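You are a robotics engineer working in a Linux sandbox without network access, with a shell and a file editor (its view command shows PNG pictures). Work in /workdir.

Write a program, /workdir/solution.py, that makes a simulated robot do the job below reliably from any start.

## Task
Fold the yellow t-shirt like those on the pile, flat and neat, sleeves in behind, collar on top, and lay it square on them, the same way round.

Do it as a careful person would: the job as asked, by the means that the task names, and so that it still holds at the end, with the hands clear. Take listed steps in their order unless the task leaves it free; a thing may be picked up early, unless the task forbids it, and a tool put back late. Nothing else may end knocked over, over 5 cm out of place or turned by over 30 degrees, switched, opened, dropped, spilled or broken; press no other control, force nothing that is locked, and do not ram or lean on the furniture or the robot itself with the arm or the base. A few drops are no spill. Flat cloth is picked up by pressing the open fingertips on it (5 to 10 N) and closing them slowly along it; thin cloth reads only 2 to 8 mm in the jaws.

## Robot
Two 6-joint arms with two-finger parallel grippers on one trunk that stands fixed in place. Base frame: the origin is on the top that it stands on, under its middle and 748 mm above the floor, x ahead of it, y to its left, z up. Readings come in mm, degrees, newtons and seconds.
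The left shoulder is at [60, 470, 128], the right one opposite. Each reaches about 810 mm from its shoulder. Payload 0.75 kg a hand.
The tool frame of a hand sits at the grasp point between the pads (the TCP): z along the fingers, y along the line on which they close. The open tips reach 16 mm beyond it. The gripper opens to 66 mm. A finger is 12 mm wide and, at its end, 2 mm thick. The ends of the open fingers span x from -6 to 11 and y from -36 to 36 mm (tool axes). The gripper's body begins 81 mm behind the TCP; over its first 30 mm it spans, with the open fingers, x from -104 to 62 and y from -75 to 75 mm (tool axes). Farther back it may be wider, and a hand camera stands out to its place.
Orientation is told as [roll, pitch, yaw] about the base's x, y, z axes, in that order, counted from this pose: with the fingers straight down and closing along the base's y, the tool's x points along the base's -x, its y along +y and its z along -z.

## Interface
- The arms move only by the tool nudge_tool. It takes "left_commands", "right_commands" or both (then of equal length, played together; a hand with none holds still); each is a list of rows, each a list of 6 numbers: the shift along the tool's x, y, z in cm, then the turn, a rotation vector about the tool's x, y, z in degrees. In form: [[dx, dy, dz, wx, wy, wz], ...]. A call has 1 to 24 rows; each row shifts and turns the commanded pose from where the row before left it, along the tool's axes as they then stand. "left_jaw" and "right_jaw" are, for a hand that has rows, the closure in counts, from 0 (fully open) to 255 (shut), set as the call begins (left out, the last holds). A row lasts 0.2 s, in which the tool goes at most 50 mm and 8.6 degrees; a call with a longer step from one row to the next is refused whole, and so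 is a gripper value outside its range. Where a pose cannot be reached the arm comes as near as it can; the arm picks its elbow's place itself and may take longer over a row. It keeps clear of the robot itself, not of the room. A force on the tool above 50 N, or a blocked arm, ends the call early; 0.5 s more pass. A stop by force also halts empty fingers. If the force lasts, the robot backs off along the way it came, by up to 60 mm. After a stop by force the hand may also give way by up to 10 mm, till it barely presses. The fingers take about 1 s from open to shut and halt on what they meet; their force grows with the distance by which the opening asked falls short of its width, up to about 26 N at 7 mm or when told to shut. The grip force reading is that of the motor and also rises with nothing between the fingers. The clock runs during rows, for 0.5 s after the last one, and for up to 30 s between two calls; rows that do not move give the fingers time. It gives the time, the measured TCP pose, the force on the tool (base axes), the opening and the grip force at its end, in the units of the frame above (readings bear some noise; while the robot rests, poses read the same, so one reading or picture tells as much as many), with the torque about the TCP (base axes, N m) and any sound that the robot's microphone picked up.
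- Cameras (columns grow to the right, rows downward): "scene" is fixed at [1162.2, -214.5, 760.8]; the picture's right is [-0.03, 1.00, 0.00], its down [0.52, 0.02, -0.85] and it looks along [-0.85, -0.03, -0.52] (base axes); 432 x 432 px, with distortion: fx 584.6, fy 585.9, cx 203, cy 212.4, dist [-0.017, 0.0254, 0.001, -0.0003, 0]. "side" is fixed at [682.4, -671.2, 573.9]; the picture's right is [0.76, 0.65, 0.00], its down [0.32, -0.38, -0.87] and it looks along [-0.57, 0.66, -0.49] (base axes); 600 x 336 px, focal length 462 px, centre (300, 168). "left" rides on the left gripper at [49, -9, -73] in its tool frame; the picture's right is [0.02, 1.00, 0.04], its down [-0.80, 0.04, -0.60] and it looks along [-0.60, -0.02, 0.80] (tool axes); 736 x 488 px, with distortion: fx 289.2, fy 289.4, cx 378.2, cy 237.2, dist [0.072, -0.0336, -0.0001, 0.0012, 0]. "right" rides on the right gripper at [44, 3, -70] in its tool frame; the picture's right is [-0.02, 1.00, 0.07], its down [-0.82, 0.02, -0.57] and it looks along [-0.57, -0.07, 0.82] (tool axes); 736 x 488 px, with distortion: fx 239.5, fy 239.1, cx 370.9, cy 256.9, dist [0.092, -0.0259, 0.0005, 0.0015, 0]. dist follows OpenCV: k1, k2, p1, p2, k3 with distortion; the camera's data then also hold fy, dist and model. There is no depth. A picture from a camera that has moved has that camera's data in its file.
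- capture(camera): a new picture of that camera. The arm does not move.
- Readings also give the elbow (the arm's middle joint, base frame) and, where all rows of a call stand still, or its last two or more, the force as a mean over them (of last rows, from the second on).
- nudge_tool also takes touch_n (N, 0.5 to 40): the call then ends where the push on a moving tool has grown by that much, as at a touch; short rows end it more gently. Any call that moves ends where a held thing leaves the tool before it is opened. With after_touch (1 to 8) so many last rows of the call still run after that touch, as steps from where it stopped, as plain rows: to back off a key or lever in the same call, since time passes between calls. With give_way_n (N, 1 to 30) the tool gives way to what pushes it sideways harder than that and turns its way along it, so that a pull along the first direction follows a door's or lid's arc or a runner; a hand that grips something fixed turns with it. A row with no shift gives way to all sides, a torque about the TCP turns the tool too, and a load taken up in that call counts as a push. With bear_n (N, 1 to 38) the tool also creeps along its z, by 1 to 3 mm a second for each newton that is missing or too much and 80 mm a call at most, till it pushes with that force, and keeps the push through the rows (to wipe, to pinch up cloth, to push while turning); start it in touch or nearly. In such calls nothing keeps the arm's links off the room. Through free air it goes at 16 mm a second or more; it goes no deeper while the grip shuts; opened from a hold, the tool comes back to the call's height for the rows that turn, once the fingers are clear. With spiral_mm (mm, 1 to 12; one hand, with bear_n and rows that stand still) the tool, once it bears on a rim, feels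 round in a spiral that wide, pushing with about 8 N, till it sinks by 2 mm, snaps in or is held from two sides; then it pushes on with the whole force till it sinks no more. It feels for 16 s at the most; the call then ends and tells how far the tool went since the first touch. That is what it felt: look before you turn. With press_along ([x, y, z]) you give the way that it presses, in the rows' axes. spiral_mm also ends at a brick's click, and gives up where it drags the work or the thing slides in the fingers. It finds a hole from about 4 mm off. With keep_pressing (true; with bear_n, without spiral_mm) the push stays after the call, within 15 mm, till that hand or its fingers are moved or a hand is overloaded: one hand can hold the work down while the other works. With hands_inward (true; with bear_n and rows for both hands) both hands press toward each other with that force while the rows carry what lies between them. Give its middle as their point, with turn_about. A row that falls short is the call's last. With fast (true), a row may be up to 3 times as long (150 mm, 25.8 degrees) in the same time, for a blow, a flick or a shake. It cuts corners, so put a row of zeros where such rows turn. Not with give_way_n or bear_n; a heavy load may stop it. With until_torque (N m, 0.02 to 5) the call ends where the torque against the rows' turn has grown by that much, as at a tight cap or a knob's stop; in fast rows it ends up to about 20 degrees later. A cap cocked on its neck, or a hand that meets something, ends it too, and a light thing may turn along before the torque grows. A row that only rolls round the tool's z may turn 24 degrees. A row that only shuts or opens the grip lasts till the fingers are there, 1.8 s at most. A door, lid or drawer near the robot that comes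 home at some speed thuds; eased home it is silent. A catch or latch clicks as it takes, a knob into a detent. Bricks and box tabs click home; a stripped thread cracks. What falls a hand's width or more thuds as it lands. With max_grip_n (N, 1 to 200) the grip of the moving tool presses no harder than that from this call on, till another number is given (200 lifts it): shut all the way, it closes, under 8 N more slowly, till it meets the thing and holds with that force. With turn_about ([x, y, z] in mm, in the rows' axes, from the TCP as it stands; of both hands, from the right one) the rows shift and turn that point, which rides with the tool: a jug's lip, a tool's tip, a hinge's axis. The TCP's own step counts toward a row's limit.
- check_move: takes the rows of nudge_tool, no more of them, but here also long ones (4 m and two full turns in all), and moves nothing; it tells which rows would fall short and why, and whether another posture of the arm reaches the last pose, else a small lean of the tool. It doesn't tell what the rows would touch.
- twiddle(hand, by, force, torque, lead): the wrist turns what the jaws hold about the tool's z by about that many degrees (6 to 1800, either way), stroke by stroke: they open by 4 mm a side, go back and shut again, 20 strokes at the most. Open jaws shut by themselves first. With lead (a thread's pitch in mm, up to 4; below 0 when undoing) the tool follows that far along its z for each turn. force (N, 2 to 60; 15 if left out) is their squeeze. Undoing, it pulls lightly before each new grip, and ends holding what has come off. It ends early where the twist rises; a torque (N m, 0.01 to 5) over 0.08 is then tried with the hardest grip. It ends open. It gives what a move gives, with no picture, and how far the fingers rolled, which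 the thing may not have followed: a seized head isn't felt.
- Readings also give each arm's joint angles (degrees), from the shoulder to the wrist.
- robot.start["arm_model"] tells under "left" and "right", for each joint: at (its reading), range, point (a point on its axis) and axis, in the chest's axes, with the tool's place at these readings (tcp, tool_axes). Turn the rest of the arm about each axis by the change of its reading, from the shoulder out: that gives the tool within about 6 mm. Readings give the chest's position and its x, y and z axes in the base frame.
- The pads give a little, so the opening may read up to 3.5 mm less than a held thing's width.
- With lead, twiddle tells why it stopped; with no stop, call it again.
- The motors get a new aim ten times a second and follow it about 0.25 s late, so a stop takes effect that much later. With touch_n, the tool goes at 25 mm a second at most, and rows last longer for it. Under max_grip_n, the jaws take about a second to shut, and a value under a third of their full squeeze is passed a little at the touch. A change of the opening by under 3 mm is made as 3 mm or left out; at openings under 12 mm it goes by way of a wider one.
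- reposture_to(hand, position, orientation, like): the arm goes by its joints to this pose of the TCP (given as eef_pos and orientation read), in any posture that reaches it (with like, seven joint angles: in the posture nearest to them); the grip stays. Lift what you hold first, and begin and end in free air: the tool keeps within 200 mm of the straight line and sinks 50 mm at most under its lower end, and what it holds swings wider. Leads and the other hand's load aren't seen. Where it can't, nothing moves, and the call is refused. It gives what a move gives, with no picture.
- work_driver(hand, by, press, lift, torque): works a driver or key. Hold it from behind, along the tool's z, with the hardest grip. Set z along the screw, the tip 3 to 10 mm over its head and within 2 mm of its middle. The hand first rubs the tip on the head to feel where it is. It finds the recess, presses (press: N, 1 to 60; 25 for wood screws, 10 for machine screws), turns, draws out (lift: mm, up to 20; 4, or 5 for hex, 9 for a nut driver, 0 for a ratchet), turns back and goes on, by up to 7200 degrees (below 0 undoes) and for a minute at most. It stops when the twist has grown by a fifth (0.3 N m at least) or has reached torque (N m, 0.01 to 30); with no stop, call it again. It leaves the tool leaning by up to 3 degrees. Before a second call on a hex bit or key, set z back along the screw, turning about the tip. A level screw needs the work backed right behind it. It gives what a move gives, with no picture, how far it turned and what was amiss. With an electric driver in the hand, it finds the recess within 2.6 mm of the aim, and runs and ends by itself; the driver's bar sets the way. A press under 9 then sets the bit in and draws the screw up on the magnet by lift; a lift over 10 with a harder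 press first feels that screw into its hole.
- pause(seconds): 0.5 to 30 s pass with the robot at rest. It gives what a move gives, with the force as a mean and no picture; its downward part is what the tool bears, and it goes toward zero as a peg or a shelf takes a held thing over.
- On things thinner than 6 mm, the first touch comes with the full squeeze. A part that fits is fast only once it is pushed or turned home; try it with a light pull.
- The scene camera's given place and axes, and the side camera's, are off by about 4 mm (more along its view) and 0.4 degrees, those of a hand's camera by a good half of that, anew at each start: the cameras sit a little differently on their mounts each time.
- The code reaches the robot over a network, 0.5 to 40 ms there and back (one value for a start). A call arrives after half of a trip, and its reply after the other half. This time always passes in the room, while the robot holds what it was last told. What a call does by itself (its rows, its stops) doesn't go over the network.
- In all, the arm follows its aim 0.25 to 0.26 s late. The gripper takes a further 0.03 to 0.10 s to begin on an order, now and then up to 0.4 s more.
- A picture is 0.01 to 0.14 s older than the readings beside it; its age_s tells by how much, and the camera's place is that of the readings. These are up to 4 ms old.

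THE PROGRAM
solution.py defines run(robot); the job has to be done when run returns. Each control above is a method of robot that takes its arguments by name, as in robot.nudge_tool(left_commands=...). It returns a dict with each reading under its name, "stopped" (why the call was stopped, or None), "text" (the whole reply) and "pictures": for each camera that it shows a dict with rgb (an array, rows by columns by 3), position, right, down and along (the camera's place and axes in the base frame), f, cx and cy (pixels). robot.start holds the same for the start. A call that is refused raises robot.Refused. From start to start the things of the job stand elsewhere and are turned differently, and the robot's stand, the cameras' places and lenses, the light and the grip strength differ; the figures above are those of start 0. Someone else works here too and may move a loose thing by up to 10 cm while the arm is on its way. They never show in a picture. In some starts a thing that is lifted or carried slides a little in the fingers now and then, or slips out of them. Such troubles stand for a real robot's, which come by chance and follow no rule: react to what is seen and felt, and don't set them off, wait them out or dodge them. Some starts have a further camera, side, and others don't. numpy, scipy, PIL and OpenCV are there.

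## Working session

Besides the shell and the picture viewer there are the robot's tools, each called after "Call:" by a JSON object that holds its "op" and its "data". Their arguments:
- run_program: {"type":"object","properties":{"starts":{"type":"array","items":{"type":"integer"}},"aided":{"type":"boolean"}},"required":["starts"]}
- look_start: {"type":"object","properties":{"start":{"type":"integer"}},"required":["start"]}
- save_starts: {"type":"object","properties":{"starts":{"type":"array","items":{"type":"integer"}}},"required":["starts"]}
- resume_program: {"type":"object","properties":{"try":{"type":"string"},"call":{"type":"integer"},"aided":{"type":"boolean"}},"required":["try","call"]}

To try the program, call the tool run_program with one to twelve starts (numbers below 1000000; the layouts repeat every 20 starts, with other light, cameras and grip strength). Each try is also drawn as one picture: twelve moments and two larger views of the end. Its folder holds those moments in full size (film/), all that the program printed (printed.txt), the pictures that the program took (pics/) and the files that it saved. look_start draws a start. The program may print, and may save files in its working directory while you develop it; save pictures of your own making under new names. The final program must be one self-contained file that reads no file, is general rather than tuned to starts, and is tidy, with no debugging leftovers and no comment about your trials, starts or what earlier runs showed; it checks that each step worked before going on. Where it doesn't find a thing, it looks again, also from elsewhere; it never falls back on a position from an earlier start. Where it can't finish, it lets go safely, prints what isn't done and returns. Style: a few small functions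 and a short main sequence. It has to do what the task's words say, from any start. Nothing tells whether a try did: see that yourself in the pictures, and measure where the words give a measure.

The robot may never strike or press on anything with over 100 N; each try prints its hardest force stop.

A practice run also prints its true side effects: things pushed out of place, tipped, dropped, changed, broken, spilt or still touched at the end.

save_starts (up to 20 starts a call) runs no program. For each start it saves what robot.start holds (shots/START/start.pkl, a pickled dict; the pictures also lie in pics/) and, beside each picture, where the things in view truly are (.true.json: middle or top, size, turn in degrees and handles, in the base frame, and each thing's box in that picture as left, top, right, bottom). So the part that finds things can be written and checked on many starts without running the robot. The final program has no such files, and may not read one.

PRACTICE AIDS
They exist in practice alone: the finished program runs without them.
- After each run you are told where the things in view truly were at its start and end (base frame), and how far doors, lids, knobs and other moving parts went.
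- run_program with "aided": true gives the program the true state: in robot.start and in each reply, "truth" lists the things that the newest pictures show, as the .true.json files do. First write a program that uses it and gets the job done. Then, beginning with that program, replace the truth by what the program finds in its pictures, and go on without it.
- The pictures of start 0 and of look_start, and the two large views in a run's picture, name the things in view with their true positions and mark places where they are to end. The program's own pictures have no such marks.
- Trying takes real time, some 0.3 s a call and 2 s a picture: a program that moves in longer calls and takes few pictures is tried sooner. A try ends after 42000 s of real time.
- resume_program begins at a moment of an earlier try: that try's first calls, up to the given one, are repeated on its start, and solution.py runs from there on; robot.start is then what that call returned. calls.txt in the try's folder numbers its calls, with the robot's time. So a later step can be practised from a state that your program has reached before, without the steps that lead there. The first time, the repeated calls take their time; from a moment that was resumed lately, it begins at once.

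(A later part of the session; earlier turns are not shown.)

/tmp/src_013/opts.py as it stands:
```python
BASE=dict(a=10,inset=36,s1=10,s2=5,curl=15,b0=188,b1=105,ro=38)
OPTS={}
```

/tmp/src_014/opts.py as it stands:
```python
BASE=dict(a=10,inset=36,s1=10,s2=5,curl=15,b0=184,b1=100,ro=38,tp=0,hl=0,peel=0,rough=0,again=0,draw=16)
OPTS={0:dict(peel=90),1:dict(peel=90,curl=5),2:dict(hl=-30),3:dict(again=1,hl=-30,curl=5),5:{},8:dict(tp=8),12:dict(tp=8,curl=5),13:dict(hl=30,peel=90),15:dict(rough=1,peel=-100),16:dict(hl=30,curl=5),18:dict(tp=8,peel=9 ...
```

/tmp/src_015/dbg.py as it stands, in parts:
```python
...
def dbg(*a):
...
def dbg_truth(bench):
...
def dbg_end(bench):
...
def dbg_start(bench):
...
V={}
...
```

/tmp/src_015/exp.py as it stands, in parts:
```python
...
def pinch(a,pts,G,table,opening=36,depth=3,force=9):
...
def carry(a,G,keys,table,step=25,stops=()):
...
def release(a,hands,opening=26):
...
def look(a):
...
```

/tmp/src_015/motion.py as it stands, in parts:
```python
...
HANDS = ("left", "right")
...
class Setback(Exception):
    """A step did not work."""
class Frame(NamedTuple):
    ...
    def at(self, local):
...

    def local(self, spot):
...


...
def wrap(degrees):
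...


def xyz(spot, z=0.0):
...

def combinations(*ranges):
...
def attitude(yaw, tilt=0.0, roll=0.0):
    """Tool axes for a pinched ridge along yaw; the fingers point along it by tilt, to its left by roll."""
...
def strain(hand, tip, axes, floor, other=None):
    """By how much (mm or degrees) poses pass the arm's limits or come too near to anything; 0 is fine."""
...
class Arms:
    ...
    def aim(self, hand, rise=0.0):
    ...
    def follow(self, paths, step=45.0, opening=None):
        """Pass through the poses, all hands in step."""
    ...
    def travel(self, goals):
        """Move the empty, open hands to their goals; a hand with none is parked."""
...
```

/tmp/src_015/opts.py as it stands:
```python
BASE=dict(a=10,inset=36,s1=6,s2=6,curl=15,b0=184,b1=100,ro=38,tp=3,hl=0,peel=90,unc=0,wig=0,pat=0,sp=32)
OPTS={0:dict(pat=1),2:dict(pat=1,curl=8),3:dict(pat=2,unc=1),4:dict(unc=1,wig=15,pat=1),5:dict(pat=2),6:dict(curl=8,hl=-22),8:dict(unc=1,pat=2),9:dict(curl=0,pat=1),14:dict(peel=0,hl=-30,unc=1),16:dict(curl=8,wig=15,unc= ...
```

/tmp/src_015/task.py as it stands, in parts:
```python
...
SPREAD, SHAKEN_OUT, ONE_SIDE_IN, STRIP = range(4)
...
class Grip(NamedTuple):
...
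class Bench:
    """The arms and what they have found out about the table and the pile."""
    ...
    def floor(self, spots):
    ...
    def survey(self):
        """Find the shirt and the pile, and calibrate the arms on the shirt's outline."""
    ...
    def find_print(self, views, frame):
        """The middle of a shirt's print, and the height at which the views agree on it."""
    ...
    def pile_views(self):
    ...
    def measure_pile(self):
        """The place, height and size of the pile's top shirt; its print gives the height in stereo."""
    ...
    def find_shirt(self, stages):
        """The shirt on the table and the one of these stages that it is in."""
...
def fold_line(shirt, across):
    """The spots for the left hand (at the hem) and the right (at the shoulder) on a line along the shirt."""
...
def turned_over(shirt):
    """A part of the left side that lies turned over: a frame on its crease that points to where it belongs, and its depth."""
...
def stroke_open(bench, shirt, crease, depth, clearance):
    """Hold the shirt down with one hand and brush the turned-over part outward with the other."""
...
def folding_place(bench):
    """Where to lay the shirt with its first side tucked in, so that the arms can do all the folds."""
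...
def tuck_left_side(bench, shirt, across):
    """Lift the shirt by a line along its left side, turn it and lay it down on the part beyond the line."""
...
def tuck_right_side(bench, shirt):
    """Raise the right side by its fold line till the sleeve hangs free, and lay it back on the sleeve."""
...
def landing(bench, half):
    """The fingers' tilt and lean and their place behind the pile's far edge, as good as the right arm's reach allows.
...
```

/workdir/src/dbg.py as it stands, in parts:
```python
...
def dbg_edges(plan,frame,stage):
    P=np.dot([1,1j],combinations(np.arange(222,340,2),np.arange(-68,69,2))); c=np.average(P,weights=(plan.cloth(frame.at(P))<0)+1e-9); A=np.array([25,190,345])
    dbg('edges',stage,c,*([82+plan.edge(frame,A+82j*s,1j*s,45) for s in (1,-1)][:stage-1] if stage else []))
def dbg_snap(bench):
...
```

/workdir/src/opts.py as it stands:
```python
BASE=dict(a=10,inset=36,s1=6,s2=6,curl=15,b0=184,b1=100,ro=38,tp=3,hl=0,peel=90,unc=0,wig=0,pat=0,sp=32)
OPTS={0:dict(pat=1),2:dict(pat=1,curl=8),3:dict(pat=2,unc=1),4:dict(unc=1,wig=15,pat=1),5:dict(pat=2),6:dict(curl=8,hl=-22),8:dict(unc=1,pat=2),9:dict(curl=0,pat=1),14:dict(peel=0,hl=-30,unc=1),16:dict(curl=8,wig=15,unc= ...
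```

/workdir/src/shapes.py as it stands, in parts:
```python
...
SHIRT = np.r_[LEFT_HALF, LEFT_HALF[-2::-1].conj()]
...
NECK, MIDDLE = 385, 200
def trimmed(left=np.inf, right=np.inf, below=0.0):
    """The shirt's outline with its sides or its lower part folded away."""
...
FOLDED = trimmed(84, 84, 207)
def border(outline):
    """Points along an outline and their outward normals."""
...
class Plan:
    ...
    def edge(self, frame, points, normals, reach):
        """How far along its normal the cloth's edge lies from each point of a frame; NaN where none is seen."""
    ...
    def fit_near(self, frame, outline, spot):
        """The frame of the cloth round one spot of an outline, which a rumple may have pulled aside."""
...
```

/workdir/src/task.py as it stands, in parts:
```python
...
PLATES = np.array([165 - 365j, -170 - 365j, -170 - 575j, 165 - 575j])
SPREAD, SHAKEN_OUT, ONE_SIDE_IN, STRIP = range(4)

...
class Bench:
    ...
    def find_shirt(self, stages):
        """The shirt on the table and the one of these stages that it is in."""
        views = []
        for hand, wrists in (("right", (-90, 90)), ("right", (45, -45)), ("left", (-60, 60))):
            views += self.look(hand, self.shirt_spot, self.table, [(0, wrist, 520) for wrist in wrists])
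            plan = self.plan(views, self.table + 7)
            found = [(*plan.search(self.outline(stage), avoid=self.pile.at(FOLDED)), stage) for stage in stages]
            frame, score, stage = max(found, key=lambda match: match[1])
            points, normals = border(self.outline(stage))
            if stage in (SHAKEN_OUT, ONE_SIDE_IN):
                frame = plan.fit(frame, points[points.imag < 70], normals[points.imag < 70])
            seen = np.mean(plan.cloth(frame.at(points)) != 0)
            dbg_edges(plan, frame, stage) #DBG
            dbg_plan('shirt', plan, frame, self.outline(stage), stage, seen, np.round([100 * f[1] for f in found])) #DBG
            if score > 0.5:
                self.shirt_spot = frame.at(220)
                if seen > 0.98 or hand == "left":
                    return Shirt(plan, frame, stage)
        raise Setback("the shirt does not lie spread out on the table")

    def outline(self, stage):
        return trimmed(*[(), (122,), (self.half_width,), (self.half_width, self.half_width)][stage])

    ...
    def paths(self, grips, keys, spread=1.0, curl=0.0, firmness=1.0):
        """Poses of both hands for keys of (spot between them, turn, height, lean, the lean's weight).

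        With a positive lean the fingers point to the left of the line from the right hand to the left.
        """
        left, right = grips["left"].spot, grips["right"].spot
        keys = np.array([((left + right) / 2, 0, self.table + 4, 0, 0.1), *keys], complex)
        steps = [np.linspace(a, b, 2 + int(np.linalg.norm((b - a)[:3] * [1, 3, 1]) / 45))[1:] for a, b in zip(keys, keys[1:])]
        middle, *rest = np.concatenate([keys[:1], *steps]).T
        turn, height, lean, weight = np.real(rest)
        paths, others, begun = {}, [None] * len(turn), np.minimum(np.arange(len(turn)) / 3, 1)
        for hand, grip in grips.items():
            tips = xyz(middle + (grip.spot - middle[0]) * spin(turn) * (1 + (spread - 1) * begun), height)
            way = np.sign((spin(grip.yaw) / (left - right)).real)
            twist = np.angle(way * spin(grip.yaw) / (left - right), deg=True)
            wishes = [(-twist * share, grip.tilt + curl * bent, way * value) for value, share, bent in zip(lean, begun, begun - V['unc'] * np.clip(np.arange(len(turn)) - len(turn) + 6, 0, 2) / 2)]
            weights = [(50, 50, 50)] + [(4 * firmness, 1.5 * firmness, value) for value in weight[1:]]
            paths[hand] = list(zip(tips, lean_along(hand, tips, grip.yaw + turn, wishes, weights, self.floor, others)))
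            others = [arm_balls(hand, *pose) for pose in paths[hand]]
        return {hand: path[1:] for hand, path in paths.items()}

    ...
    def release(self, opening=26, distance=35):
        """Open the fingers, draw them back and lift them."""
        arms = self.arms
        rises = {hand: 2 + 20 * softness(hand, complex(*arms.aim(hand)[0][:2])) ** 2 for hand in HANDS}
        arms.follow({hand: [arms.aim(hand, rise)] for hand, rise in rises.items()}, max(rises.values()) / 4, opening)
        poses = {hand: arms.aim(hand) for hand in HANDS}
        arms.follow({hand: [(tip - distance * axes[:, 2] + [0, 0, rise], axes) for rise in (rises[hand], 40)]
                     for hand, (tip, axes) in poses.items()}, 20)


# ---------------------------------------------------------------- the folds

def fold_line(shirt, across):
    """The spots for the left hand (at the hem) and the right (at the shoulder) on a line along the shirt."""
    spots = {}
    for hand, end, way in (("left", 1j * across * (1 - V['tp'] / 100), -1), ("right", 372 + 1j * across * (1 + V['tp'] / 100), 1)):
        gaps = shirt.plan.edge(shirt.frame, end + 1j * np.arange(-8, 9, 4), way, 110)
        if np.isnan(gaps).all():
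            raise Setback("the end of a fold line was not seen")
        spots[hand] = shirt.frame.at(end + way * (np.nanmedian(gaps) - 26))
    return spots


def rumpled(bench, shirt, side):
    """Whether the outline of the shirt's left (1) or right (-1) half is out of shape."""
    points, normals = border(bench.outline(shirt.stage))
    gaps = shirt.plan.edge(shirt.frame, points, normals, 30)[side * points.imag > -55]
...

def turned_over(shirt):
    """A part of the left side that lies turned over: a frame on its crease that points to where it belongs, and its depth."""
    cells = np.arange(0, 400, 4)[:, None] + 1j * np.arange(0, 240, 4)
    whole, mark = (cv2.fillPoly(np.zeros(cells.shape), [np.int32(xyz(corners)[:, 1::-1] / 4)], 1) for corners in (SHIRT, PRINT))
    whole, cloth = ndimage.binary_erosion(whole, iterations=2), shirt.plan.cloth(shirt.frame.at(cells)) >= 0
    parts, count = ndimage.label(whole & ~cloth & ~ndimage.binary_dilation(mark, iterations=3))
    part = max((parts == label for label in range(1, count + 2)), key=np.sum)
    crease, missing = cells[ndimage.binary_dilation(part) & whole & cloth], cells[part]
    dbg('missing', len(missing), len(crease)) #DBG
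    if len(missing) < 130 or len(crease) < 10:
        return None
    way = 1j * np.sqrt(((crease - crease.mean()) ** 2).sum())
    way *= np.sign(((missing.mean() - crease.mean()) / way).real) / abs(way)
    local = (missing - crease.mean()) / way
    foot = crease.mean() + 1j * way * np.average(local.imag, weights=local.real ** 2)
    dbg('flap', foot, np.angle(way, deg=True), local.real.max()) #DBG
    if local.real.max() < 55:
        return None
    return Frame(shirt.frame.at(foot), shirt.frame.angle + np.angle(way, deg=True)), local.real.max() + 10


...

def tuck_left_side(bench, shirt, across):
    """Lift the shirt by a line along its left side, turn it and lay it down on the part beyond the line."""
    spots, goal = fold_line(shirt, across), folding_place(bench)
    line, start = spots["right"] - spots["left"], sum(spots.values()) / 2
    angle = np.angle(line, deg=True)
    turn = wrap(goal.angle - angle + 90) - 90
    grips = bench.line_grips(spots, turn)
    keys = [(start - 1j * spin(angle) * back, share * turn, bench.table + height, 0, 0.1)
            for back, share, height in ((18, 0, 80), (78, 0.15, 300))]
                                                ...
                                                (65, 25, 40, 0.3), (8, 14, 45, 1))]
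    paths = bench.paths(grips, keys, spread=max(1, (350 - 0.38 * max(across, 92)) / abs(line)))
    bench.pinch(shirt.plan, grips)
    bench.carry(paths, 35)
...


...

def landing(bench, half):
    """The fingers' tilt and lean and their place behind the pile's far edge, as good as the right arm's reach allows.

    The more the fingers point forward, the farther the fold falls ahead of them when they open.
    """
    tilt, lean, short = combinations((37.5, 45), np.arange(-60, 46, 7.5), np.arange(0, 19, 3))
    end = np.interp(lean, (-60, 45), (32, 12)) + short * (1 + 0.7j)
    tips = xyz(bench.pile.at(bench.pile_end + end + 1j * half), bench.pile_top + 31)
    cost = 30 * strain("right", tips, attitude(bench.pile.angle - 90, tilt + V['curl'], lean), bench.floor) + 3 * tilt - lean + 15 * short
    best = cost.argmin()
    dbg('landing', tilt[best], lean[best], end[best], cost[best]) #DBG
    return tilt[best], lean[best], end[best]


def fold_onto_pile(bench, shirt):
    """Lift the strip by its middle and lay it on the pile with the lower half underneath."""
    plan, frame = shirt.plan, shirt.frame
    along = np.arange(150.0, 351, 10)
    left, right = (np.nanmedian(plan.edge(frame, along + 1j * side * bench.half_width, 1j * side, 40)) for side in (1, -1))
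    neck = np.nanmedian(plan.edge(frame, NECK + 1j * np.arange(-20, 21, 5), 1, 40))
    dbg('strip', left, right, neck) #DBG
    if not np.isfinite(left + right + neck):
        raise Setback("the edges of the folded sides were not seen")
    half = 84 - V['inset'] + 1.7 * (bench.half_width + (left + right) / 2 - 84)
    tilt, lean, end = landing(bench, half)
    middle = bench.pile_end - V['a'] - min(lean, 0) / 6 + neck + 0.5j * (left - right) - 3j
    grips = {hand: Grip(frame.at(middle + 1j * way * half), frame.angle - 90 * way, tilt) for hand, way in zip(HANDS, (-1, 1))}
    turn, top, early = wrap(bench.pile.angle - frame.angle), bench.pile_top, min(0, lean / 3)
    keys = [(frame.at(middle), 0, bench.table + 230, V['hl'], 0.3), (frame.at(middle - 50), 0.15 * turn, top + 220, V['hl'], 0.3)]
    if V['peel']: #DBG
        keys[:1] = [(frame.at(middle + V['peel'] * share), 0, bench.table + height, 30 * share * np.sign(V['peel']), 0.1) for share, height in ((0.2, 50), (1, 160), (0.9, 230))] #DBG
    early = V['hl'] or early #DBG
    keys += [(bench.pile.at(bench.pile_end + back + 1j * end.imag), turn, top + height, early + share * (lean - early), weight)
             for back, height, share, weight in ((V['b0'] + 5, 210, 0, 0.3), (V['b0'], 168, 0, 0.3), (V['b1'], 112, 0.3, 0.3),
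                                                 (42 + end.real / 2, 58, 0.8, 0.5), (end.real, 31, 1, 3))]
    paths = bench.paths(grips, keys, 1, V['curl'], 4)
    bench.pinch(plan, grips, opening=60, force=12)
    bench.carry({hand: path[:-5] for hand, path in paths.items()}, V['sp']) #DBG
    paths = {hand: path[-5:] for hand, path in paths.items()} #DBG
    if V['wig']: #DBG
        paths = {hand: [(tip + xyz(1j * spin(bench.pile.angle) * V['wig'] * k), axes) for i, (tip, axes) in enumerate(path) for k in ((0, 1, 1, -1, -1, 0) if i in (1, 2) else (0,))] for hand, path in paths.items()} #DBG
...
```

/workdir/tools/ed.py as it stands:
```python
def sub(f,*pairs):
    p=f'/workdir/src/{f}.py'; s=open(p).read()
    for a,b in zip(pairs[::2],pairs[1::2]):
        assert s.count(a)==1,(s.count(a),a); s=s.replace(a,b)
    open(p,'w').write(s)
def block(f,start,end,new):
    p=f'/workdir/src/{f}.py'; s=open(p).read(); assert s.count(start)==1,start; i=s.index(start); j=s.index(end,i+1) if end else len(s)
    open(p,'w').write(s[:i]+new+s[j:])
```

```bash
cd /workdir && cp -r src /tmp/src_015b && cat > /tmp/e1.py <<'EOF'
exec(open('/workdir/tools/ed.py').read())
sub('task','SPREAD, SHAKEN_OUT, ONE_SIDE_IN, STRIP = range(4)','SPREAD, ONE_SIDE_IN, STRIP = range(3)',
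 'if stage in (SHAKEN_OUT, ONE_SIDE_IN):','if stage == ONE_SIDE_IN:',
 'return trimmed(*[(), (122,), (self.half_width,), (self.half_width, self.half_width)][stage])','return trimmed(*[self.half_width] * stage)',
 "wishes = [(-twist * share, grip.tilt + curl * bent, way * value) for value, share, bent in zip(lean, begun, begun - V['unc'] * np.clip(np.arange(len(turn)) - len(turn) + 6, 0, 2) / 2)]",
 "wishes = [(-twist * share, grip.tilt + curl * share, way * value) for value, share in zip(lean, begun)]",
 '''                     for hand, (tip, axes) in poses.items()}, 20)

''','''                     for hand, (tip, axes) in poses.items()}, 20)

    def let_go(self):
        """Lower what the hands still hold as far as is safe, and release it."""
        paths = {}
        for hand in HANDS:
            tip, axes = self.arms.aim(hand)
            tips = np.linspace(tip, xyz(complex(*tip[:2]), min(tip[2], self.floor(complex(*tip[:2])) + 30)), 12)
            paths[hand] = [(tips[np.argmin(30 * strain(hand, tips, axes, self.floor) + tips[:, 2])], axes)]
        if min(self.arms.readings[hand + "_grip_width"] for hand in HANDS) < 12:
            self.arms.follow(paths, 25)
        self.release()

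''')
block('task','def fold_line','def turned_over','''def fold_line(shirt, across):
    """The spots for the left hand (at the hem) and the right (at the shoulder) on a line along the shirt."""
    spots = {}
    for hand, end, way in (("left", 1j * across * (1 - V['tp'] / 100), -1), ("right", 372 + 1j * across * (1 + V['tp'] / 100), 1)):
        frame = shirt.plan.fit_near(shirt.frame, SHIRT, end - 26 * way) if shirt.stage == SPREAD else shirt.frame
        gaps = shirt.plan.edge(frame, end + 1j * np.arange(-8, 9, 4), way, 110)
        if np.isnan(gaps).all():
            raise Setback("the end of a fold line was not seen")
        spots[hand] = frame.at(end + way * (np.nanmedian(gaps) - 26))
    dbg('line', [shirt.frame.local(spot) for spot in spots.values()]) #DBG
    return spots


''')
sub('task','def tuck_left_side(bench, shirt, across):','def tuck_left_side(bench, shirt):',
 '    spots, goal = fold_line(shirt, across), folding_place(bench)\n',"    across = bench.half_width + V['s1']\n    spots, goal = fold_line(shirt, across), folding_place(bench)\n",
 'spread=max(1, (350 - 0.38 * max(across, 92)) / abs(line))','spread=max(1, 315 / abs(line))')
block('task','def landing',None,'''def landing(bench, half):
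    """The fingers' tilt and lean and their place behind the pile's far edge, as good as the right arm's reach allows.

    The more the fingers point forward, the farther the fold falls ahead of them when they open.
    The last figure tells how much nearer to its edge of the strip the right hand has to take hold.
    """
    tilt, lean, short, outward = combinations((37.5, 45), np.arange(-60, 46, 7.5), np.arange(0, 19, 3), np.arange(0, V['ex'] + 1, 3))
    end = np.interp(lean, (-60, 45), (32, 12)) + short * (0.5 + 1j)
    tips = xyz(bench.pile.at(bench.pile_end + end + 1j * (half + outward)), bench.pile_top + 31)
    best = np.argmin(30 * strain("right", tips, attitude(bench.pile.angle - 90, tilt + V['curl'], lean), bench.floor)
                     + 3 * tilt - lean + 15 * short + V['ec'] * outward)
    dbg('landing', tilt[best], lean[best], end[best], outward[best]) #DBG
    return tilt[best], lean[best], end[best], outward[best]


def fold_onto_pile(bench, shirt):
    """Peel the strip off the table by its middle and lay it on the pile with the lower half underneath."""
    plan, frame = shirt.plan, shirt.frame
    along = np.arange(150.0, 351, 10)
    left, right = (np.nanmedian(plan.edge(frame, along + 1j * side * bench.half_width, 1j * side, 40)) for side in (1, -1))
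    neck = np.nanmedian(plan.edge(frame, NECK + 1j * np.arange(-20, 21, 5), 1, 40))
    dbg('strip', left, right, neck) #DBG
    if not np.isfinite(left + right + neck):
        raise Setback("the edges of the folded sides were not seen")
    half = 84 - V['inset'] + 1.7 * (bench.half_width + (left + right) / 2 - 84)
    tilt, lean, end, outward = landing(bench, half)
    middle = bench.pile_end - V['a'] - min(lean, 0) / 6 + neck + 0.5j * (left - right + outward)
    grips = {hand: Grip(frame.at(middle + 1j * way * (half + outward / 2)), frame.angle - 90 * way, tilt)
             for hand, way in zip(HANDS, (-1, 1))}
    turn, top, early = wrap(bench.pile.angle - frame.angle), bench.pile_top, min(0, lean / 3)
    keys = [(frame.at(middle + ahead), 0, bench.table + height, ahead / 3, 0.1) for ahead, height in ((18, 50), (90, 160), (81, 230))]
    keys += [(frame.at(middle - 50), 0.15 * turn, top + 220, 0, 0.3)]
    keys += [(bench.pile.at(bench.pile_end + back + 1j * (end.imag + outward / 2)), turn, top + height, early + share * (lean - early), weight)
             for back, height, share, weight in ((V['b0'] + 5, 210, 0, 0.3), (V['b0'], 168, 0, 0.3), (V['b1'], 112, 0.3, 0.3),
                                                 (42 + end.real / 2, 58, 0.8, 0.5), (end.real, 31, 1, 3))]
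    paths = bench.paths(grips, keys, 1, V['curl'], 4)
    bench.pinch(plan, grips, opening=60, force=12)
    bench.carry({hand: path[:-5] for hand, path in paths.items()}) #DBG
    paths = {hand: path[-5:] for hand, path in paths.items()} #DBG
    bench.carry(paths)
    bench.release(V['ro'], 55)


def pat_flat(bench):
    """Press the air out of the shirt on the pile with the open fingertips."""
    along, across, height = combinations((335, 280, 228), (-20, 20), (60, V['ph'], V['ph'], 60))
    tips = xyz(bench.pile.at(along + 1j * across), bench.pile_top + height)
    axes = min((attitude(bench.pile.angle + flip) for flip in (0, 180)), key=lambda axes: strain("left", tips, axes, bench.floor).sum())
    bench.arms.travel({"left": (tips[0], axes)})
    bench.arms.follow({"left": [(tip, axes) for tip in tips]}, 14)


def fold_shirt(bench):
    """Look at the shirt and do the step that its state calls for, till it lies on the pile."""
    stages, strokes = {SPREAD}, 0
    for _ in range(10):
        try:
            shirt = bench.find_shirt(stages)
            flap = shirt.stage == SPREAD and strokes < 3 and turned_over(shirt)
            if flap:
                strokes += 1
                stroke_open(bench, shirt, *flap, clearance=9 - 2 * strokes)
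            elif shirt.stage == SPREAD:
                stages.add(ONE_SIDE_IN)
                tuck_left_side(bench, shirt)
            elif shirt.stage == ONE_SIDE_IN:
                stages.add(STRIP)
                tuck_right_side(bench, shirt)
            else:
                bench.measure_pile()
                return fold_onto_pile(bench, shirt)
        except Setback as setback:
            print("Setback:", setback)
            dbg('SETBACK', setback) #DBG
            bench.let_go()
    raise Setback("the shirt is not folded onto the pile")


def check_pile(bench):
    """Make sure that the shirt lies square on the pile."""
    views = bench.pile_views()
    spot, height = bench.find_print(views, bench.pile)
    points, normals = border(FOLDED)
    gaps = bench.plan(views, (bench.pile_top + height) / 2).edge(bench.pile, points, normals, 60)
    dbg('print', bench.pile.local(spot) - bench.pile.local(bench.pile_print), height - bench.pile_top, np.nanmin(gaps), np.nanmax(gaps)) #DBG
    dbg('gaps', *np.nan_to_num(gaps, nan=99).astype(int)) #DBG


def run(robot):
    bench = Bench(robot)
    dbg_start(bench) #DBG
    try:
        bench.survey()
        fold_shirt(bench)
        bench.look("left", bench.pile.at(300), bench.pile_top, [(0, 0, 400)]); dbg_truth(bench) #DBG
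        pat_flat(bench)
        check_pile(bench)
        dbg_truth(bench) #DBG
        dbg_end(bench) #DBG
    except (Setback, robot.Refused) as setback:
        print("Not done:", setback)
    try:
        bench.arms.travel({})
    except (Setback, robot.Refused) as setback:
        print("The hands are not parked:", setback)
''')
sub('dbg',"[:stage-1] if stage else []","[:stage]")
open('/workdir/src/opts.py','w').write('''BASE=dict(a=10,inset=36,s1=5,s2=10,curl=15,b0=184,b1=100,ro=38,tp=4,ph=9,ex=18,ec=3)
OPTS={}
''')
EOF
python3 /tmp/e1.py && ./build.sh && (for n in 19 2 5 8; do python3 tools/fake.py $n & done; wait; grep -hE 'landing|line|print|SETB|strain' /tmp/fake{19,2,5,8}/log.txt | cut -c1-200)
```

```text
988 solution.py
19 clock 237.4 cpu 29
5 clock 254.6 cpu 33
2 clock 253.1 cpu 33
8 clock 304.0 cpu 34
line [(27,86) (349,93)]
left leans [[0 0 0] [0 0 0] [0 0 -22] [0 0 -22] [0 0 -22] [0 7 -22] [0 0 -22] [0 0 -22] [0 0 -22] [0 0 -37] [0 0 -37]] strain 0.00
right leans [[0 37 0] [-7 37 7] [-7 37 15] [-7 37 15] [-7 37 15] [-7 15 15] [0 7 -15] [-7 30 -15] [-7 37 -15] [-7 37 -37] [-7 37 -37]] strain 0.00
line [(28,-92) (346,-100)]
left leans [[0 0 0] [0 0 0] [0 0 0] [0 0 22] [0 0 37]] strain 0.00
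right leans [[0 0 0] [0 0 0] [0 0 0] [0 0 -22] [0 0 -37]] strain 0.00
landing 37.5 -60.0 (32,0) 12
left leans [[0 45 -7] [0 52 -30] [0 45 -37] [0 52 -22] [0 52 0] [0 52 7] [0 52 15] [0 52 22] [0 52 30] [0 45 37]] strain 0.00
right leans [[0 45 0] [0 52 -15] [0 45 -30] [0 52 -30] [0 52 -22] [0 52 -22] [0 52 -22] [0 52 -45] [0 52 -45] [0 52 -60]] strain 0.00
print (26,1) 22.0 -18.5 34.5
line [(28,86) (348,94)]
left leans [[0 7 0] [7 7 -15] [7 7 -30] [7 7 -30] [7 7 -15] [7 7 -15] [7 7 -15] [7 7 -15] [7 7 -15] [7 7 -15] [7 15 -15]] strain 0.00
right leans [[0 0 0] [0 0 0] [0 0 0] [0 0 0] [0 0 0] [0 0 0] [0 0 0] [0 0 7] [0 0 15] [0 0 37] [0 0 37]] strain 0.00
line [(28,-93) (344,-100)]
left leans [[0 0 0] [0 0 0] [0 0 7] [0 0 22] [0 0 30]] strain 0.00
right leans [[0 0 0] [0 0 0] [0 0 0] [0 0 -22] [0 0 -37]] strain 0.00
landing 37.5 45.0 (12,0) 0
left leans [[0 37 0] [0 45 -15] [0 45 -30] [0 52 -30] [0 52 -15] [0 52 -15] [0 52 -15] [0 45 -30] [0 52 -30] [0 52 -37]] strain 0.00
right leans [[0 37 0] [0 52 0] [0 52 0] [0 52 0] [0 52 0] [0 52 0] [0 52 0] [0 52 0] [0 52 15] [0 52 37]] strain 0.00
print (21,2) 24.0 -6.5 24.5
line [(28,86) (348,94)]
left leans [[0 15 -7] [0 15 -15] [0 15 -37] [0 15 -30] [0 15 -22] [0 15 -22] [0 15 -22] [0 15 -22] [0 15 -22] [0 15 -22] [0 15 -15]] strain 0.00
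right leans [[0 -15 0] [0 -15 0] [0 -22 -7] [0 -15 -7] [0 -15 -7] [0 -7 -7] [0 -7 0] [0 -15 7] [0 -15 15] [0 -15 37] [0 -15 37]] strain 0.00
line [(28,-92) (346,-100)]
left leans [[0 0 0] [0 0 0] [0 0 7] [0 0 22] [0 0 37]] strain 0.00
right leans [[0 0 0] [0 0 0] [0 0 0] [0 0 -22] [0 0 -37]] strain 0.00
landing 37.5 -60.0 (32,0) 6
left leans [[0 45 -15] [0 52 -37] [0 52 -37] [0 52 -15] [0 52 7] [0 52 15] [0 52 22] [0 52 30] [0 52 37]] strain 0.00
right leans [[0 45 0] [0 52 -15] [0 52 -30] [0 52 -22] [0 52 -22] [0 52 -22] [0 52 -22] [0 52 -37] [0 52 -60]] strain 0.00
print (27,4) 19.0 -40.5 31.5
line [(28,86) (348,92)]
left leans [[-7 -22 -7] [-30 -22 -30] [-30 -22 -45] [-30 -22 -37] [-30 -15 -30] [-30 7 -7] [-30 -7 15] [-30 -22 7] [-30 -22 0] [-30 -22 0] [-37 -7 0]] strain 0.00
right leans [[0 -7 7] [0 -15 0] [0 -15 -22] [0 -7 -22] [0 -7 -22] [0 -7 -22] [0 -7 -7] [0 -7 7] [0 -7 15] [0 -7 37] [0 -7 37]] strain 0.00
line [(27,-91) (346,-99)]
left leans [[0 0 0] [0 0 0] [0 0 7] [0 0 22] [0 -7 30]] strain 0.00
right leans [[0 0 0] [0 0 0] [0 0 0] [0 0 -22] [0 0 -37]] strain 0.00
landing 37.5 7.5 (19,0) 0
left leans [[0 37 0] [0 52 -22] [0 52 -37] [0 52 -30] [0 52 -7] [0 52 0] [0 52 0] [0 52 7] [0 52 30] [0 30 7]] strain 0.00
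right leans [[0 37 0] [0 52 0] [0 52 -22] [0 52 -30] [0 52 -22] [0 52 0] [0 52 0] [0 52 0] [0 52 0] [0 52 0]] strain 0.00
print (27,-0) 21.0 -26.5 31.5
```

Call:
{"op": "run_program", "data": {"starts": [161,162,163,165,168,170,171,172,173,175,178,179], "aided": true}}

```text
start 161: the program ran to its end; ended at 297 s after 128 calls; force stops 0; side effects: none; picture: runs/016_start161/film.png
truly, at the start (base frame, mm): yellow t-shirt middle [352.0, -143.0, -6.0], its own corners (two of the hem, then the upper outer ends) [[99.0, -159.0, -7.0], [292.0, -390.0, -6.0], [578.0, -255.0, -5.0], [282.0, 98.0, -5.0]], the middle of its top edge [491.0, -27.0, -7.0], 100% lying open; folded yellow t-shirt middle [168.0, 196.0, 42.0], turned 132.0 degrees; folded yellow t-shirt middle [171.0, 190.0, 22.0], turned 133.0 degrees; folded yellow t-shirt middle [170.0, 200.0, 1.0], turned 131.0 degrees
truly, at the end (base frame, mm): yellow t-shirt middle [168.0, 220.0, 63.0], its own corners (two of the hem, then the upper outer ends) [[151.0, 117.0, 54.0], [83.0, 210.0, 62.0], [83.0, 242.0, 50.0], [132.0, 191.0, 67.0]], the middle of its top edge [87.0, 154.0, 54.0], 31% lying open; folded yellow t-shirt middle [168.0, 196.0, 42.0], turned 132.0 degrees; folded yellow t-shirt middle [171.0, 190.0, 22.0], turned 133.0 degrees; folded yellow t-shirt middle [170.0, 200.0, 1.0], turned 131.0 degrees

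start 162: the program ran to its end; ended at 291 s after 129 calls; force stops 0; side effects: none; picture: runs/016_start162/film.png
truly, at the start (base frame, mm): yellow t-shirt middle [296.0, -193.0, -6.0], its own corners (two of the hem, then the upper outer ends) [[84.0, -54.0, -8.0], [106.0, -355.0, -7.0], [421.0, -405.0, -8.0], [403.0, 23.0, -8.0]], the middle of its top edge [429.0, -216.0, -8.0], 96% lying open; folded yellow t-shirt middle [211.0, 198.0, 41.0], turned 96.0 degrees; folded yellow t-shirt middle [211.0, 192.0, 20.0], turned 97.0 degrees; folded yellow t-shirt middle [215.0, 200.0, 0.0], turned 95.0 degrees
truly, at the end (base frame, mm): yellow t-shirt middle [216.0, 205.0, 63.0], its own corners (two of the hem, then the upper outer ends) [[155.0, 121.0, 55.0], [132.0, 247.0, 60.0], [149.0, 233.0, 61.0], [171.0, 209.0, 56.0]], the middle of its top edge [115.0, 204.0, 53.0], 29% lying open; folded yellow t-shirt middle [211.0, 198.0, 41.0], turned 96.0 degrees; folded yellow t-shirt middle [211.0, 192.0, 20.0], turned 97.0 degrees; folded yellow t-shirt middle [215.0, 200.0, 0.0], turned 95.0 degrees

start 163: the program ran to its end; ended at 307 s after 132 calls; force stops 0; side effects: none; picture: runs/016_start163/film.png
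truly, at the start (base frame, mm): yellow t-shirt middle [398.0, -200.0, -2.0], its own corners (two of the hem, then the upper outer ends) [[205.0, -37.0, -3.0], [185.0, -337.0, -3.0], [486.0, -435.0, -2.0], [508.0, 21.0, 7.0]], the middle of its top edge [575.0, -209.0, -3.0], 100% lying open; folded yellow t-shirt middle [408.0, 197.0, 46.0], turned 96.0 degrees; folded yellow t-shirt middle [408.0, 188.0, 26.0], turned 97.0 degrees; folded yellow t-shirt middle [412.0, 195.0, 5.0], turned 95.0 degrees; price stand middle [94.0, 330.0, 51.0], turned 21.0 degrees
truly, at the end (base frame, mm): yellow t-shirt middle [411.0, 207.0, 68.0], its own corners (two of the hem, then the upper outer ends) [[354.0, 136.0, 64.0], [336.0, 242.0, 68.0], [362.0, 205.0, 62.0], [376.0, 209.0, 62.0]], the middle of its top edge [311.0, 186.0, 58.0], 30% lying open; folded yellow t-shirt middle [411.0, 196.0, 46.0], turned 97.0 degrees; folded yellow t-shirt middle [410.0, 188.0, 26.0], turned 98.0 degrees; price stand middle [94.0, 330.0, 51.0], turned 21.0 degrees; folded yellow t-shirt middle [415.0, 195.0, 5.0], turned 95.0 degrees

start 165: the program ran to its end; ended at 305 s after 133 calls; force stops 0; side effects: none; picture: runs/016_start165/film.png
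truly, at the start (base frame, mm): yellow t-shirt middle [419.0, -193.0, -3.0], its own corners (two of the hem, then the upper outer ends) [[228.0, -34.0, -4.0], [209.0, -333.0, -4.0], [435.0, -291.0, 16.0], [540.0, 23.0, -4.0]], the middle of its top edge [599.0, -213.0, -4.0], 98% lying open; folded yellow t-shirt middle [498.0, 200.0, 45.0], turned 91.0 degrees; folded yellow t-shirt middle [497.0, 192.0, 24.0], turned 92.0 degrees; folded yellow t-shirt middle [502.0, 200.0, 4.0], turned 89.0 degrees; price stand middle [112.0, 328.0, 50.0], turned 26.0 degrees
truly, at the end (base frame, mm): yellow t-shirt middle [509.0, 206.0, 67.0], its own corners (two of the hem, then the upper outer ends) [[429.0, 125.0, 58.0], [427.0, 258.0, 62.0], [458.0, 204.0, 69.0], [473.0, 203.0, 60.0]], the middle of its top edge [406.0, 205.0, 56.0], 29% lying open; price stand middle [112.0, 328.0, 50.0], turned 26.0 degrees; folded yellow t-shirt middle [498.0, 200.0, 45.0], turned 91.0 degrees; folded yellow t-shirt middle [497.0, 192.0, 24.0], turned 92.0 degrees; folded yellow t-shirt middle [502.0, 200.0, 4.0], turned 89.0 degrees

start 168: the program ran to its end; ended at 314 s after 141 calls; force stops 0; side effects: none; picture: runs/016_start168/film.png
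truly, at the start (base frame, mm): yellow t-shirt middle [348.0, -135.0, -5.0], its own corners (two of the hem, then the upper outer ends) [[98.0, -148.0, -6.0], [291.0, -372.0, -6.0], [576.0, -232.0, -6.0], [280.0, -76.0, 6.0]], the middle of its top edge [480.0, -8.0, -6.0], 94% lying open; folded yellow t-shirt middle [154.0, 187.0, 43.0], turned 118.0 degrees; folded yellow t-shirt middle [156.0, 183.0, 22.0], turned 119.0 degrees; folded yellow t-shirt middle [159.0, 192.0, 2.0], turned 117.0 degrees
truly, at the end (base frame, mm): yellow t-shirt middle [153.0, 211.0, 67.0], its own corners (two of the hem, then the upper outer ends) [[110.0, 155.0, 54.0], [73.0, 202.0, 60.0], [108.0, 165.0, 72.0], [119.0, 262.0, 64.0]], the middle of its top edge [46.0, 182.0, 55.0], 26% lying open; folded yellow t-shirt middle [154.0, 187.0, 43.0], turned 118.0 degrees; folded yellow t-shirt middle [156.0, 183.0, 22.0], turned 119.0 degrees; folded yellow t-shirt middle [159.0, 192.0, 2.0], turned 117.0 degrees

start 170: the program ran to its end; ended at 329 s after 150 calls; force stops 0; side effects: none; picture: runs/016_start170/film.png
truly, at the start (base frame, mm): yellow t-shirt middle [246.0, -187.0, -5.0], its own corners (two of the hem, then the upper outer ends) [[123.0, -175.0, 16.0], [41.0, -335.0, -5.0], [348.0, -411.0, -7.0], [339.0, 48.0, -6.0]], the middle of its top edge [424.0, -180.0, -7.0], 97% lying open; folded yellow t-shirt middle [263.0, 188.0, 42.0], turned 58.0 degrees; folded yellow t-shirt middle [265.0, 183.0, 22.0], turned 59.0 degrees; folded yellow t-shirt middle [273.0, 183.0, 1.0], turned 56.0 degrees
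truly, at the end (base frame, mm): yellow t-shirt middle [267.0, 189.0, 63.0], its own corners (two of the hem, then the upper outer ends) [[166.0, 189.0, 56.0], [241.0, 269.0, 60.0], [215.0, 228.0, 66.0], [201.0, 216.0, 60.0]], the middle of its top edge [189.0, 244.0, 54.0], 32% lying open; folded yellow t-shirt middle [263.0, 188.0, 42.0], turned 58.0 degrees; folded yellow t-shirt middle [265.0, 183.0, 22.0], turned 59.0 degrees; folded yellow t-shirt middle [273.0, 183.0, 1.0], turned 56.0 degrees

start 171: the program ran to its end; ended at 286 s after 124 calls; force stops 0; side effects: none; picture: runs/016_start171/film.png
truly, at the start (base frame, mm): yellow t-shirt middle [269.0, -163.0, 1.0], its own corners (two of the hem, then the upper outer ends) [[57.0, -32.0, 0.0], [79.0, -332.0, 0.0], [334.0, -273.0, 31.0], [358.0, 67.0, 0.0]], the middle of its top edge [450.0, -158.0, 0.0], 97% lying open; folded yellow t-shirt middle [298.0, 231.0, 49.0], turned 82.0 degrees; folded yellow t-shirt middle [298.0, 226.0, 28.0], turned 83.0 degrees; folded yellow t-shirt middle [305.0, 232.0, 8.0], turned 80.0 degrees
truly, at the end (base frame, mm): yellow t-shirt middle [297.0, 233.0, 71.0], its own corners (two of the hem, then the upper outer ends) [[215.0, 219.0, 68.0], [248.0, 300.0, 71.0], [254.0, 221.0, 77.0], [229.0, 257.0, 64.0]], the middle of its top edge [197.0, 251.0, 57.0], 29% lying open; folded yellow t-shirt middle [298.0, 231.0, 49.0], turned 82.0 degrees; folded yellow t-shirt middle [298.0, 226.0, 28.0], turned 83.0 degrees; folded yellow t-shirt middle [305.0, 232.0, 8.0], turned 80.0 degrees

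start 172: the program ran to its end; ended at 290 s after 129 calls; force stops 0; side effects: none; picture: runs/016_start172/film.png
truly, at the start (base frame, mm): yellow t-shirt middle [408.0, -163.0, -6.0], its own corners (two of the hem, then the upper outer ends) [[188.0, -36.0, -8.0], [222.0, -335.0, -7.0], [525.0, -357.0, -3.0], [484.0, 76.0, -7.0]], the middle of its top edge [587.0, -145.0, -8.0], 100% lying open; folded yellow t-shirt middle [376.0, 230.0, 41.0], turned 102.0 degrees; folded yellow t-shirt middle [376.0, 222.0, 21.0], turned 103.0 degrees; folded yellow t-shirt middle [380.0, 229.0, 1.0], turned 101.0 degrees
truly, at the end (base frame, mm): yellow t-shirt middle [377.0, 235.0, 64.0], its own corners (two of the hem, then the upper outer ends) [[311.0, 182.0, 66.0], [303.0, 256.0, 57.0], [322.0, 213.0, 61.0], [327.0, 235.0, 66.0]], the middle of its top edge [288.0, 206.0, 53.0], 28% lying open; folded yellow t-shirt middle [376.0, 230.0, 41.0], turned 102.0 degrees; folded yellow t-shirt middle [376.0, 222.0, 21.0], turned 103.0 degrees; folded yellow t-shirt middle [380.0, 229.0, 1.0], turned 101.0 degrees

start 173: the program ran to its end; ended at 298 s after 131 calls; force stops 0; side effects: none; picture: runs/016_start173/film.png
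truly, at the start (base frame, mm): yellow t-shirt middle [338.0, -126.0, -6.0], its own corners (two of the hem, then the upper outer ends) [[83.0, -143.0, -6.0], [271.0, -233.0, 1.0], [558.0, -250.0, -7.0], [272.0, 111.0, -6.0]], the middle of its top edge [477.0, -20.0, -7.0], 96% lying open; folded yellow t-shirt middle [100.0, 198.0, 42.0], turned 108.0 degrees; folded yellow t-shirt middle [103.0, 195.0, 21.0], turned 109.0 degrees; folded yellow t-shirt middle [106.0, 203.0, 1.0], turned 107.0 degrees
truly, at the end (base frame, mm): yellow t-shirt middle [115.0, 222.0, 65.0], its own corners (two of the hem, then the upper outer ends) [[40.0, 189.0, 54.0], [37.0, 244.0, 56.0], [46.0, 205.0, 64.0], [76.0, 233.0, 67.0]], the middle of its top edge [11.0, 183.0, 55.0], 31% lying open; folded yellow t-shirt middle [101.0, 200.0, 42.0], turned 107.0 degrees; folded yellow t-shirt middle [103.0, 197.0, 21.0], turned 109.0 degrees; folded yellow t-shirt middle [106.0, 205.0, 1.0], turned 106.0 degrees

start 175: the program ran to its end; ended at 286 s after 124 calls; force stops 0; side effects: none; picture: runs/016_start175/film.png
truly, at the start (base frame, mm): yellow t-shirt middle [334.0, -138.0, -6.0], its own corners (two of the hem, then the upper outer ends) [[92.0, -151.0, -8.0], [278.0, -386.0, -7.0], [356.0, -171.0, 6.0], [285.0, 101.0, -7.0]], the middle of its top edge [487.0, -35.0, -8.0], 92% lying open; folded yellow t-shirt middle [140.0, 198.0, 41.0], turned 131.0 degrees; folded yellow t-shirt middle [145.0, 192.0, 21.0], turned 133.0 degrees; folded yellow t-shirt middle [143.0, 201.0, 1.0], turned 130.0 degrees
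truly, at the end (base frame, mm): yellow t-shirt middle [143.0, 219.0, 66.0], its own corners (two of the hem, then the upper outer ends) [[100.0, 171.0, 53.0], [76.0, 203.0, 57.0], [89.0, 198.0, 62.0], [108.0, 211.0, 66.0]], the middle of its top edge [57.0, 146.0, 53.0], 29% lying open; folded yellow t-shirt middle [140.0, 198.0, 41.0], turned 131.0 degrees; folded yellow t-shirt middle [145.0, 192.0, 21.0], turned 133.0 degrees; folded yellow t-shirt middle [143.0, 201.0, 1.0], turned 130.0 degrees

start 178: the program ran to its end; ended at 329 s after 147 calls; force stops 0; side effects: none; picture: runs/016_start178/film.png
truly, at the start (base frame, mm): yellow t-shirt middle [342.0, -121.0, -7.0], its own corners (two of the hem, then the upper outer ends) [[90.0, -127.0, -8.0], [281.0, -360.0, -8.0], [567.0, -223.0, -8.0], [298.0, -45.0, 7.0]], the middle of its top edge [474.0, 2.0, -8.0], 96% lying open; folded yellow t-shirt middle [162.0, 217.0, 41.0], turned 132.0 degrees; folded yellow t-shirt middle [166.0, 212.0, 21.0], turned 133.0 degrees; folded yellow t-shirt middle [165.0, 221.0, 0.0], turned 131.0 degrees
truly, at the end (base frame, mm): yellow t-shirt middle [168.0, 243.0, 66.0], its own corners (two of the hem, then the upper outer ends) [[149.0, 169.0, 53.0], [94.0, 226.0, 55.0], [110.0, 224.0, 62.0], [126.0, 265.0, 63.0]], the middle of its top edge [74.0, 171.0, 53.0], 28% lying open; folded yellow t-shirt middle [162.0, 217.0, 41.0], turned 132.0 degrees; folded yellow t-shirt middle [166.0, 212.0, 21.0], turned 133.0 degrees; folded yellow t-shirt middle [165.0, 221.0, 0.0], turned 131.0 degrees

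start 179: the program ran to its end; ended at 274 s after 121 calls; force stops 0; side effects: none; picture: runs/016_start179/film.png
truly, at the start (base frame, mm): yellow t-shirt middle [439.0, -103.0, 2.0], its own corners (two of the hem, then the upper outer ends) [[241.0, 56.0, 1.0], [232.0, -245.0, 1.0], [520.0, -334.0, 3.0], [552.0, 122.0, 2.0]], the middle of its top edge [617.0, -113.0, 1.0], 100% lying open; folded yellow t-shirt middle [427.0, 272.0, 50.0], turned 81.0 degrees; folded yellow t-shirt middle [425.0, 267.0, 30.0], turned 82.0 degrees; folded yellow t-shirt middle [432.0, 273.0, 9.0], turned 80.0 degrees
truly, at the end (base frame, mm): yellow t-shirt middle [440.0, 270.0, 72.0], its own corners (two of the hem, then the upper outer ends) [[369.0, 229.0, 63.0], [371.0, 319.0, 73.0], [378.0, 280.0, 66.0], [396.0, 286.0, 65.0]], the middle of its top edge [340.0, 277.0, 62.0], 30% lying open; price stand middle [197.0, 441.0, 55.0], turned 92.0 degrees; folded yellow t-shirt middle [427.0, 272.0, 50.0], turned 81.0 degrees; folded yellow t-shirt middle [425.0, 267.0, 30.0], turned 82.0 degrees; folded yellow t-shirt middle [432.0, 273.0, 9.0], turned 80.0 degrees
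```

```bash
cd /workdir && python3 tools/rep.py 016 end && python3 tools/endtab.py 016; for d in runs/016_*; do echo $d $(grep -hE '^(landing|print|SETB)' $d/log.txt); done
```

```text
161                        w 6.6 4.5 st 5 hang 6,47,137 24,-34,139 14,-64,133 25,-11,110 | collar 76 -100 fold 82 -89 x -87..81 slv 32,-84 31,-15 top 44 mean 16 -> 30 11
162                        w 7.3 5.2 st 7 hang 49,55,131 55,-52,131 51,-42,118 20,-21,122 | collar 88 -95 fold 77 -78 x -88..92 slv 57,-40 38,-14 top 39 mean 15 -> 32 12
163                        w 5.9 5.3 st 1 hang 14,51,141 28,-49,146 -2,-13,135 -19,-21,127 | collar 83 -103 fold 71 -87 x -76..96 slv 47,-16 33,-18 top 40 mean 15 -> 30 12
165                        w 6.5 6.8 st 11 hang 27,77,157 21,-55,142 23,-6,108 0,1,108 | collar 88 -83 fold 75 -89 x -85..89 slv 40,-8 26,-3 top 43 mean 15 -> 38 12
168                        w 7.0 6.0 st -16 hang -2,-1,146 10,-42,146 37,-9,127 -5,-77,82 | collar 30 -108 fold 70 -77 x -76..96 slv 50,0 -4,-80 top 44 mean 17 -> 36 14
170                        w 6.9 4.6 st 11 hang 65,30,132 42,-59,126 59,-17,125 45,1,123 | collar 105 -112 fold 81 -80 x -85..86 slv 59,-6 66,9 top 37 mean 15 -> 32 11
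171                        w 7.0 6.1 st -3 hang 22,19,141 22,-35,141 19,15,106 18,-19,132 | collar 96 -87 fold 77 -82 x -81..95 slv 37,14 69,-16 top 39 mean 17 -> 30 12
172                        w 4.7 7.3 st 0 hang 14,19,142 8,-34,142 34,-3,119 25,-13,125 | collar 96 -83 fold 71 -82 x -78..87 slv 54,6 47,-14 top 42 mean 16 -> 33 13
173                        w 4.2 4.4 st 6 hang 44,-7,125 28,-47,125 42,-14,124 11,-32,100 | collar 81 -88 fold 79 -79 x -96..86 slv 49,-19 14,-38 top 42 mean 17 -> 33 13
175                        w 5.5 6.2 st 4 hang -15,-5,143 -1,-42,141 0,-31,133 -10,-26,109 | collar 85 -97 fold 86 -82 x -80..92 slv 39,-33 16,-30 top 44 mean 19 -> 33 15
178                        w 5.9 6.3 st -11 hang -5,27,140 3,-50,140 7,-37,121 -14,-52,83 | collar 60 -90 fold 70 -79 x -88..90 slv 33,-38 -6,-58 top 51 mean 19 -> 38 15
179                        w 6.3 6.3 st 5 hang 12,41,142 20,-44,141 18,-4,130 1,-14,121 | collar 98 -85 fold 69 -88 x -94..81 slv 46,-1 31,-12 top 39 mean 15 -> 35 12
runs/016_start161 landing 37.5 -22.5 (25,0) 0 print (-1,-6) 28.0 -12.5 28.5
runs/016_start162 landing 37.5 45.0 (12,0) 0 print (9,-13) 24.0 -7.5 23.5
runs/016_start163 landing 37.5 -30.0 (26,0) 0 print (14,-4) 24.0 -56.5 22.5
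runs/016_start165 landing 37.5 -60.0 (32,0) 3 print (11,-7) 28.0 -7.5 20.5
runs/016_start168 landing 37.5 7.5 (19,0) 0 print (10,-14) 21.0 -50.5 23.5
runs/016_start170 landing 37.5 45.0 (12,0) 0 print (13,-1) 27.0 -15.5 24.5
runs/016_start171 landing 37.5 30.0 (15,0) 0 print (20,-4) 27.0 -14.5 25.5
runs/016_start172 landing 37.5 -45.0 (29,0) 0 print (15,-2) 23.0 -28.5 18.5
runs/016_start173 landing 37.5 45.0 (12,0) 0 print (-14,-3) 33.0 -21.5 30.5
runs/016_start175 landing 37.5 -15.0 (23,0) 0 print (5,-11) 35.0 -13.5 17.5
runs/016_start178 landing 37.5 -30.0 (26,0) 0 print (5,-16) 32.0 -16.5 19.5
runs/016_start179 landing 37.5 -60.0 (32,0) 12 print (10,2) 25.0 -5.5 20.5
```

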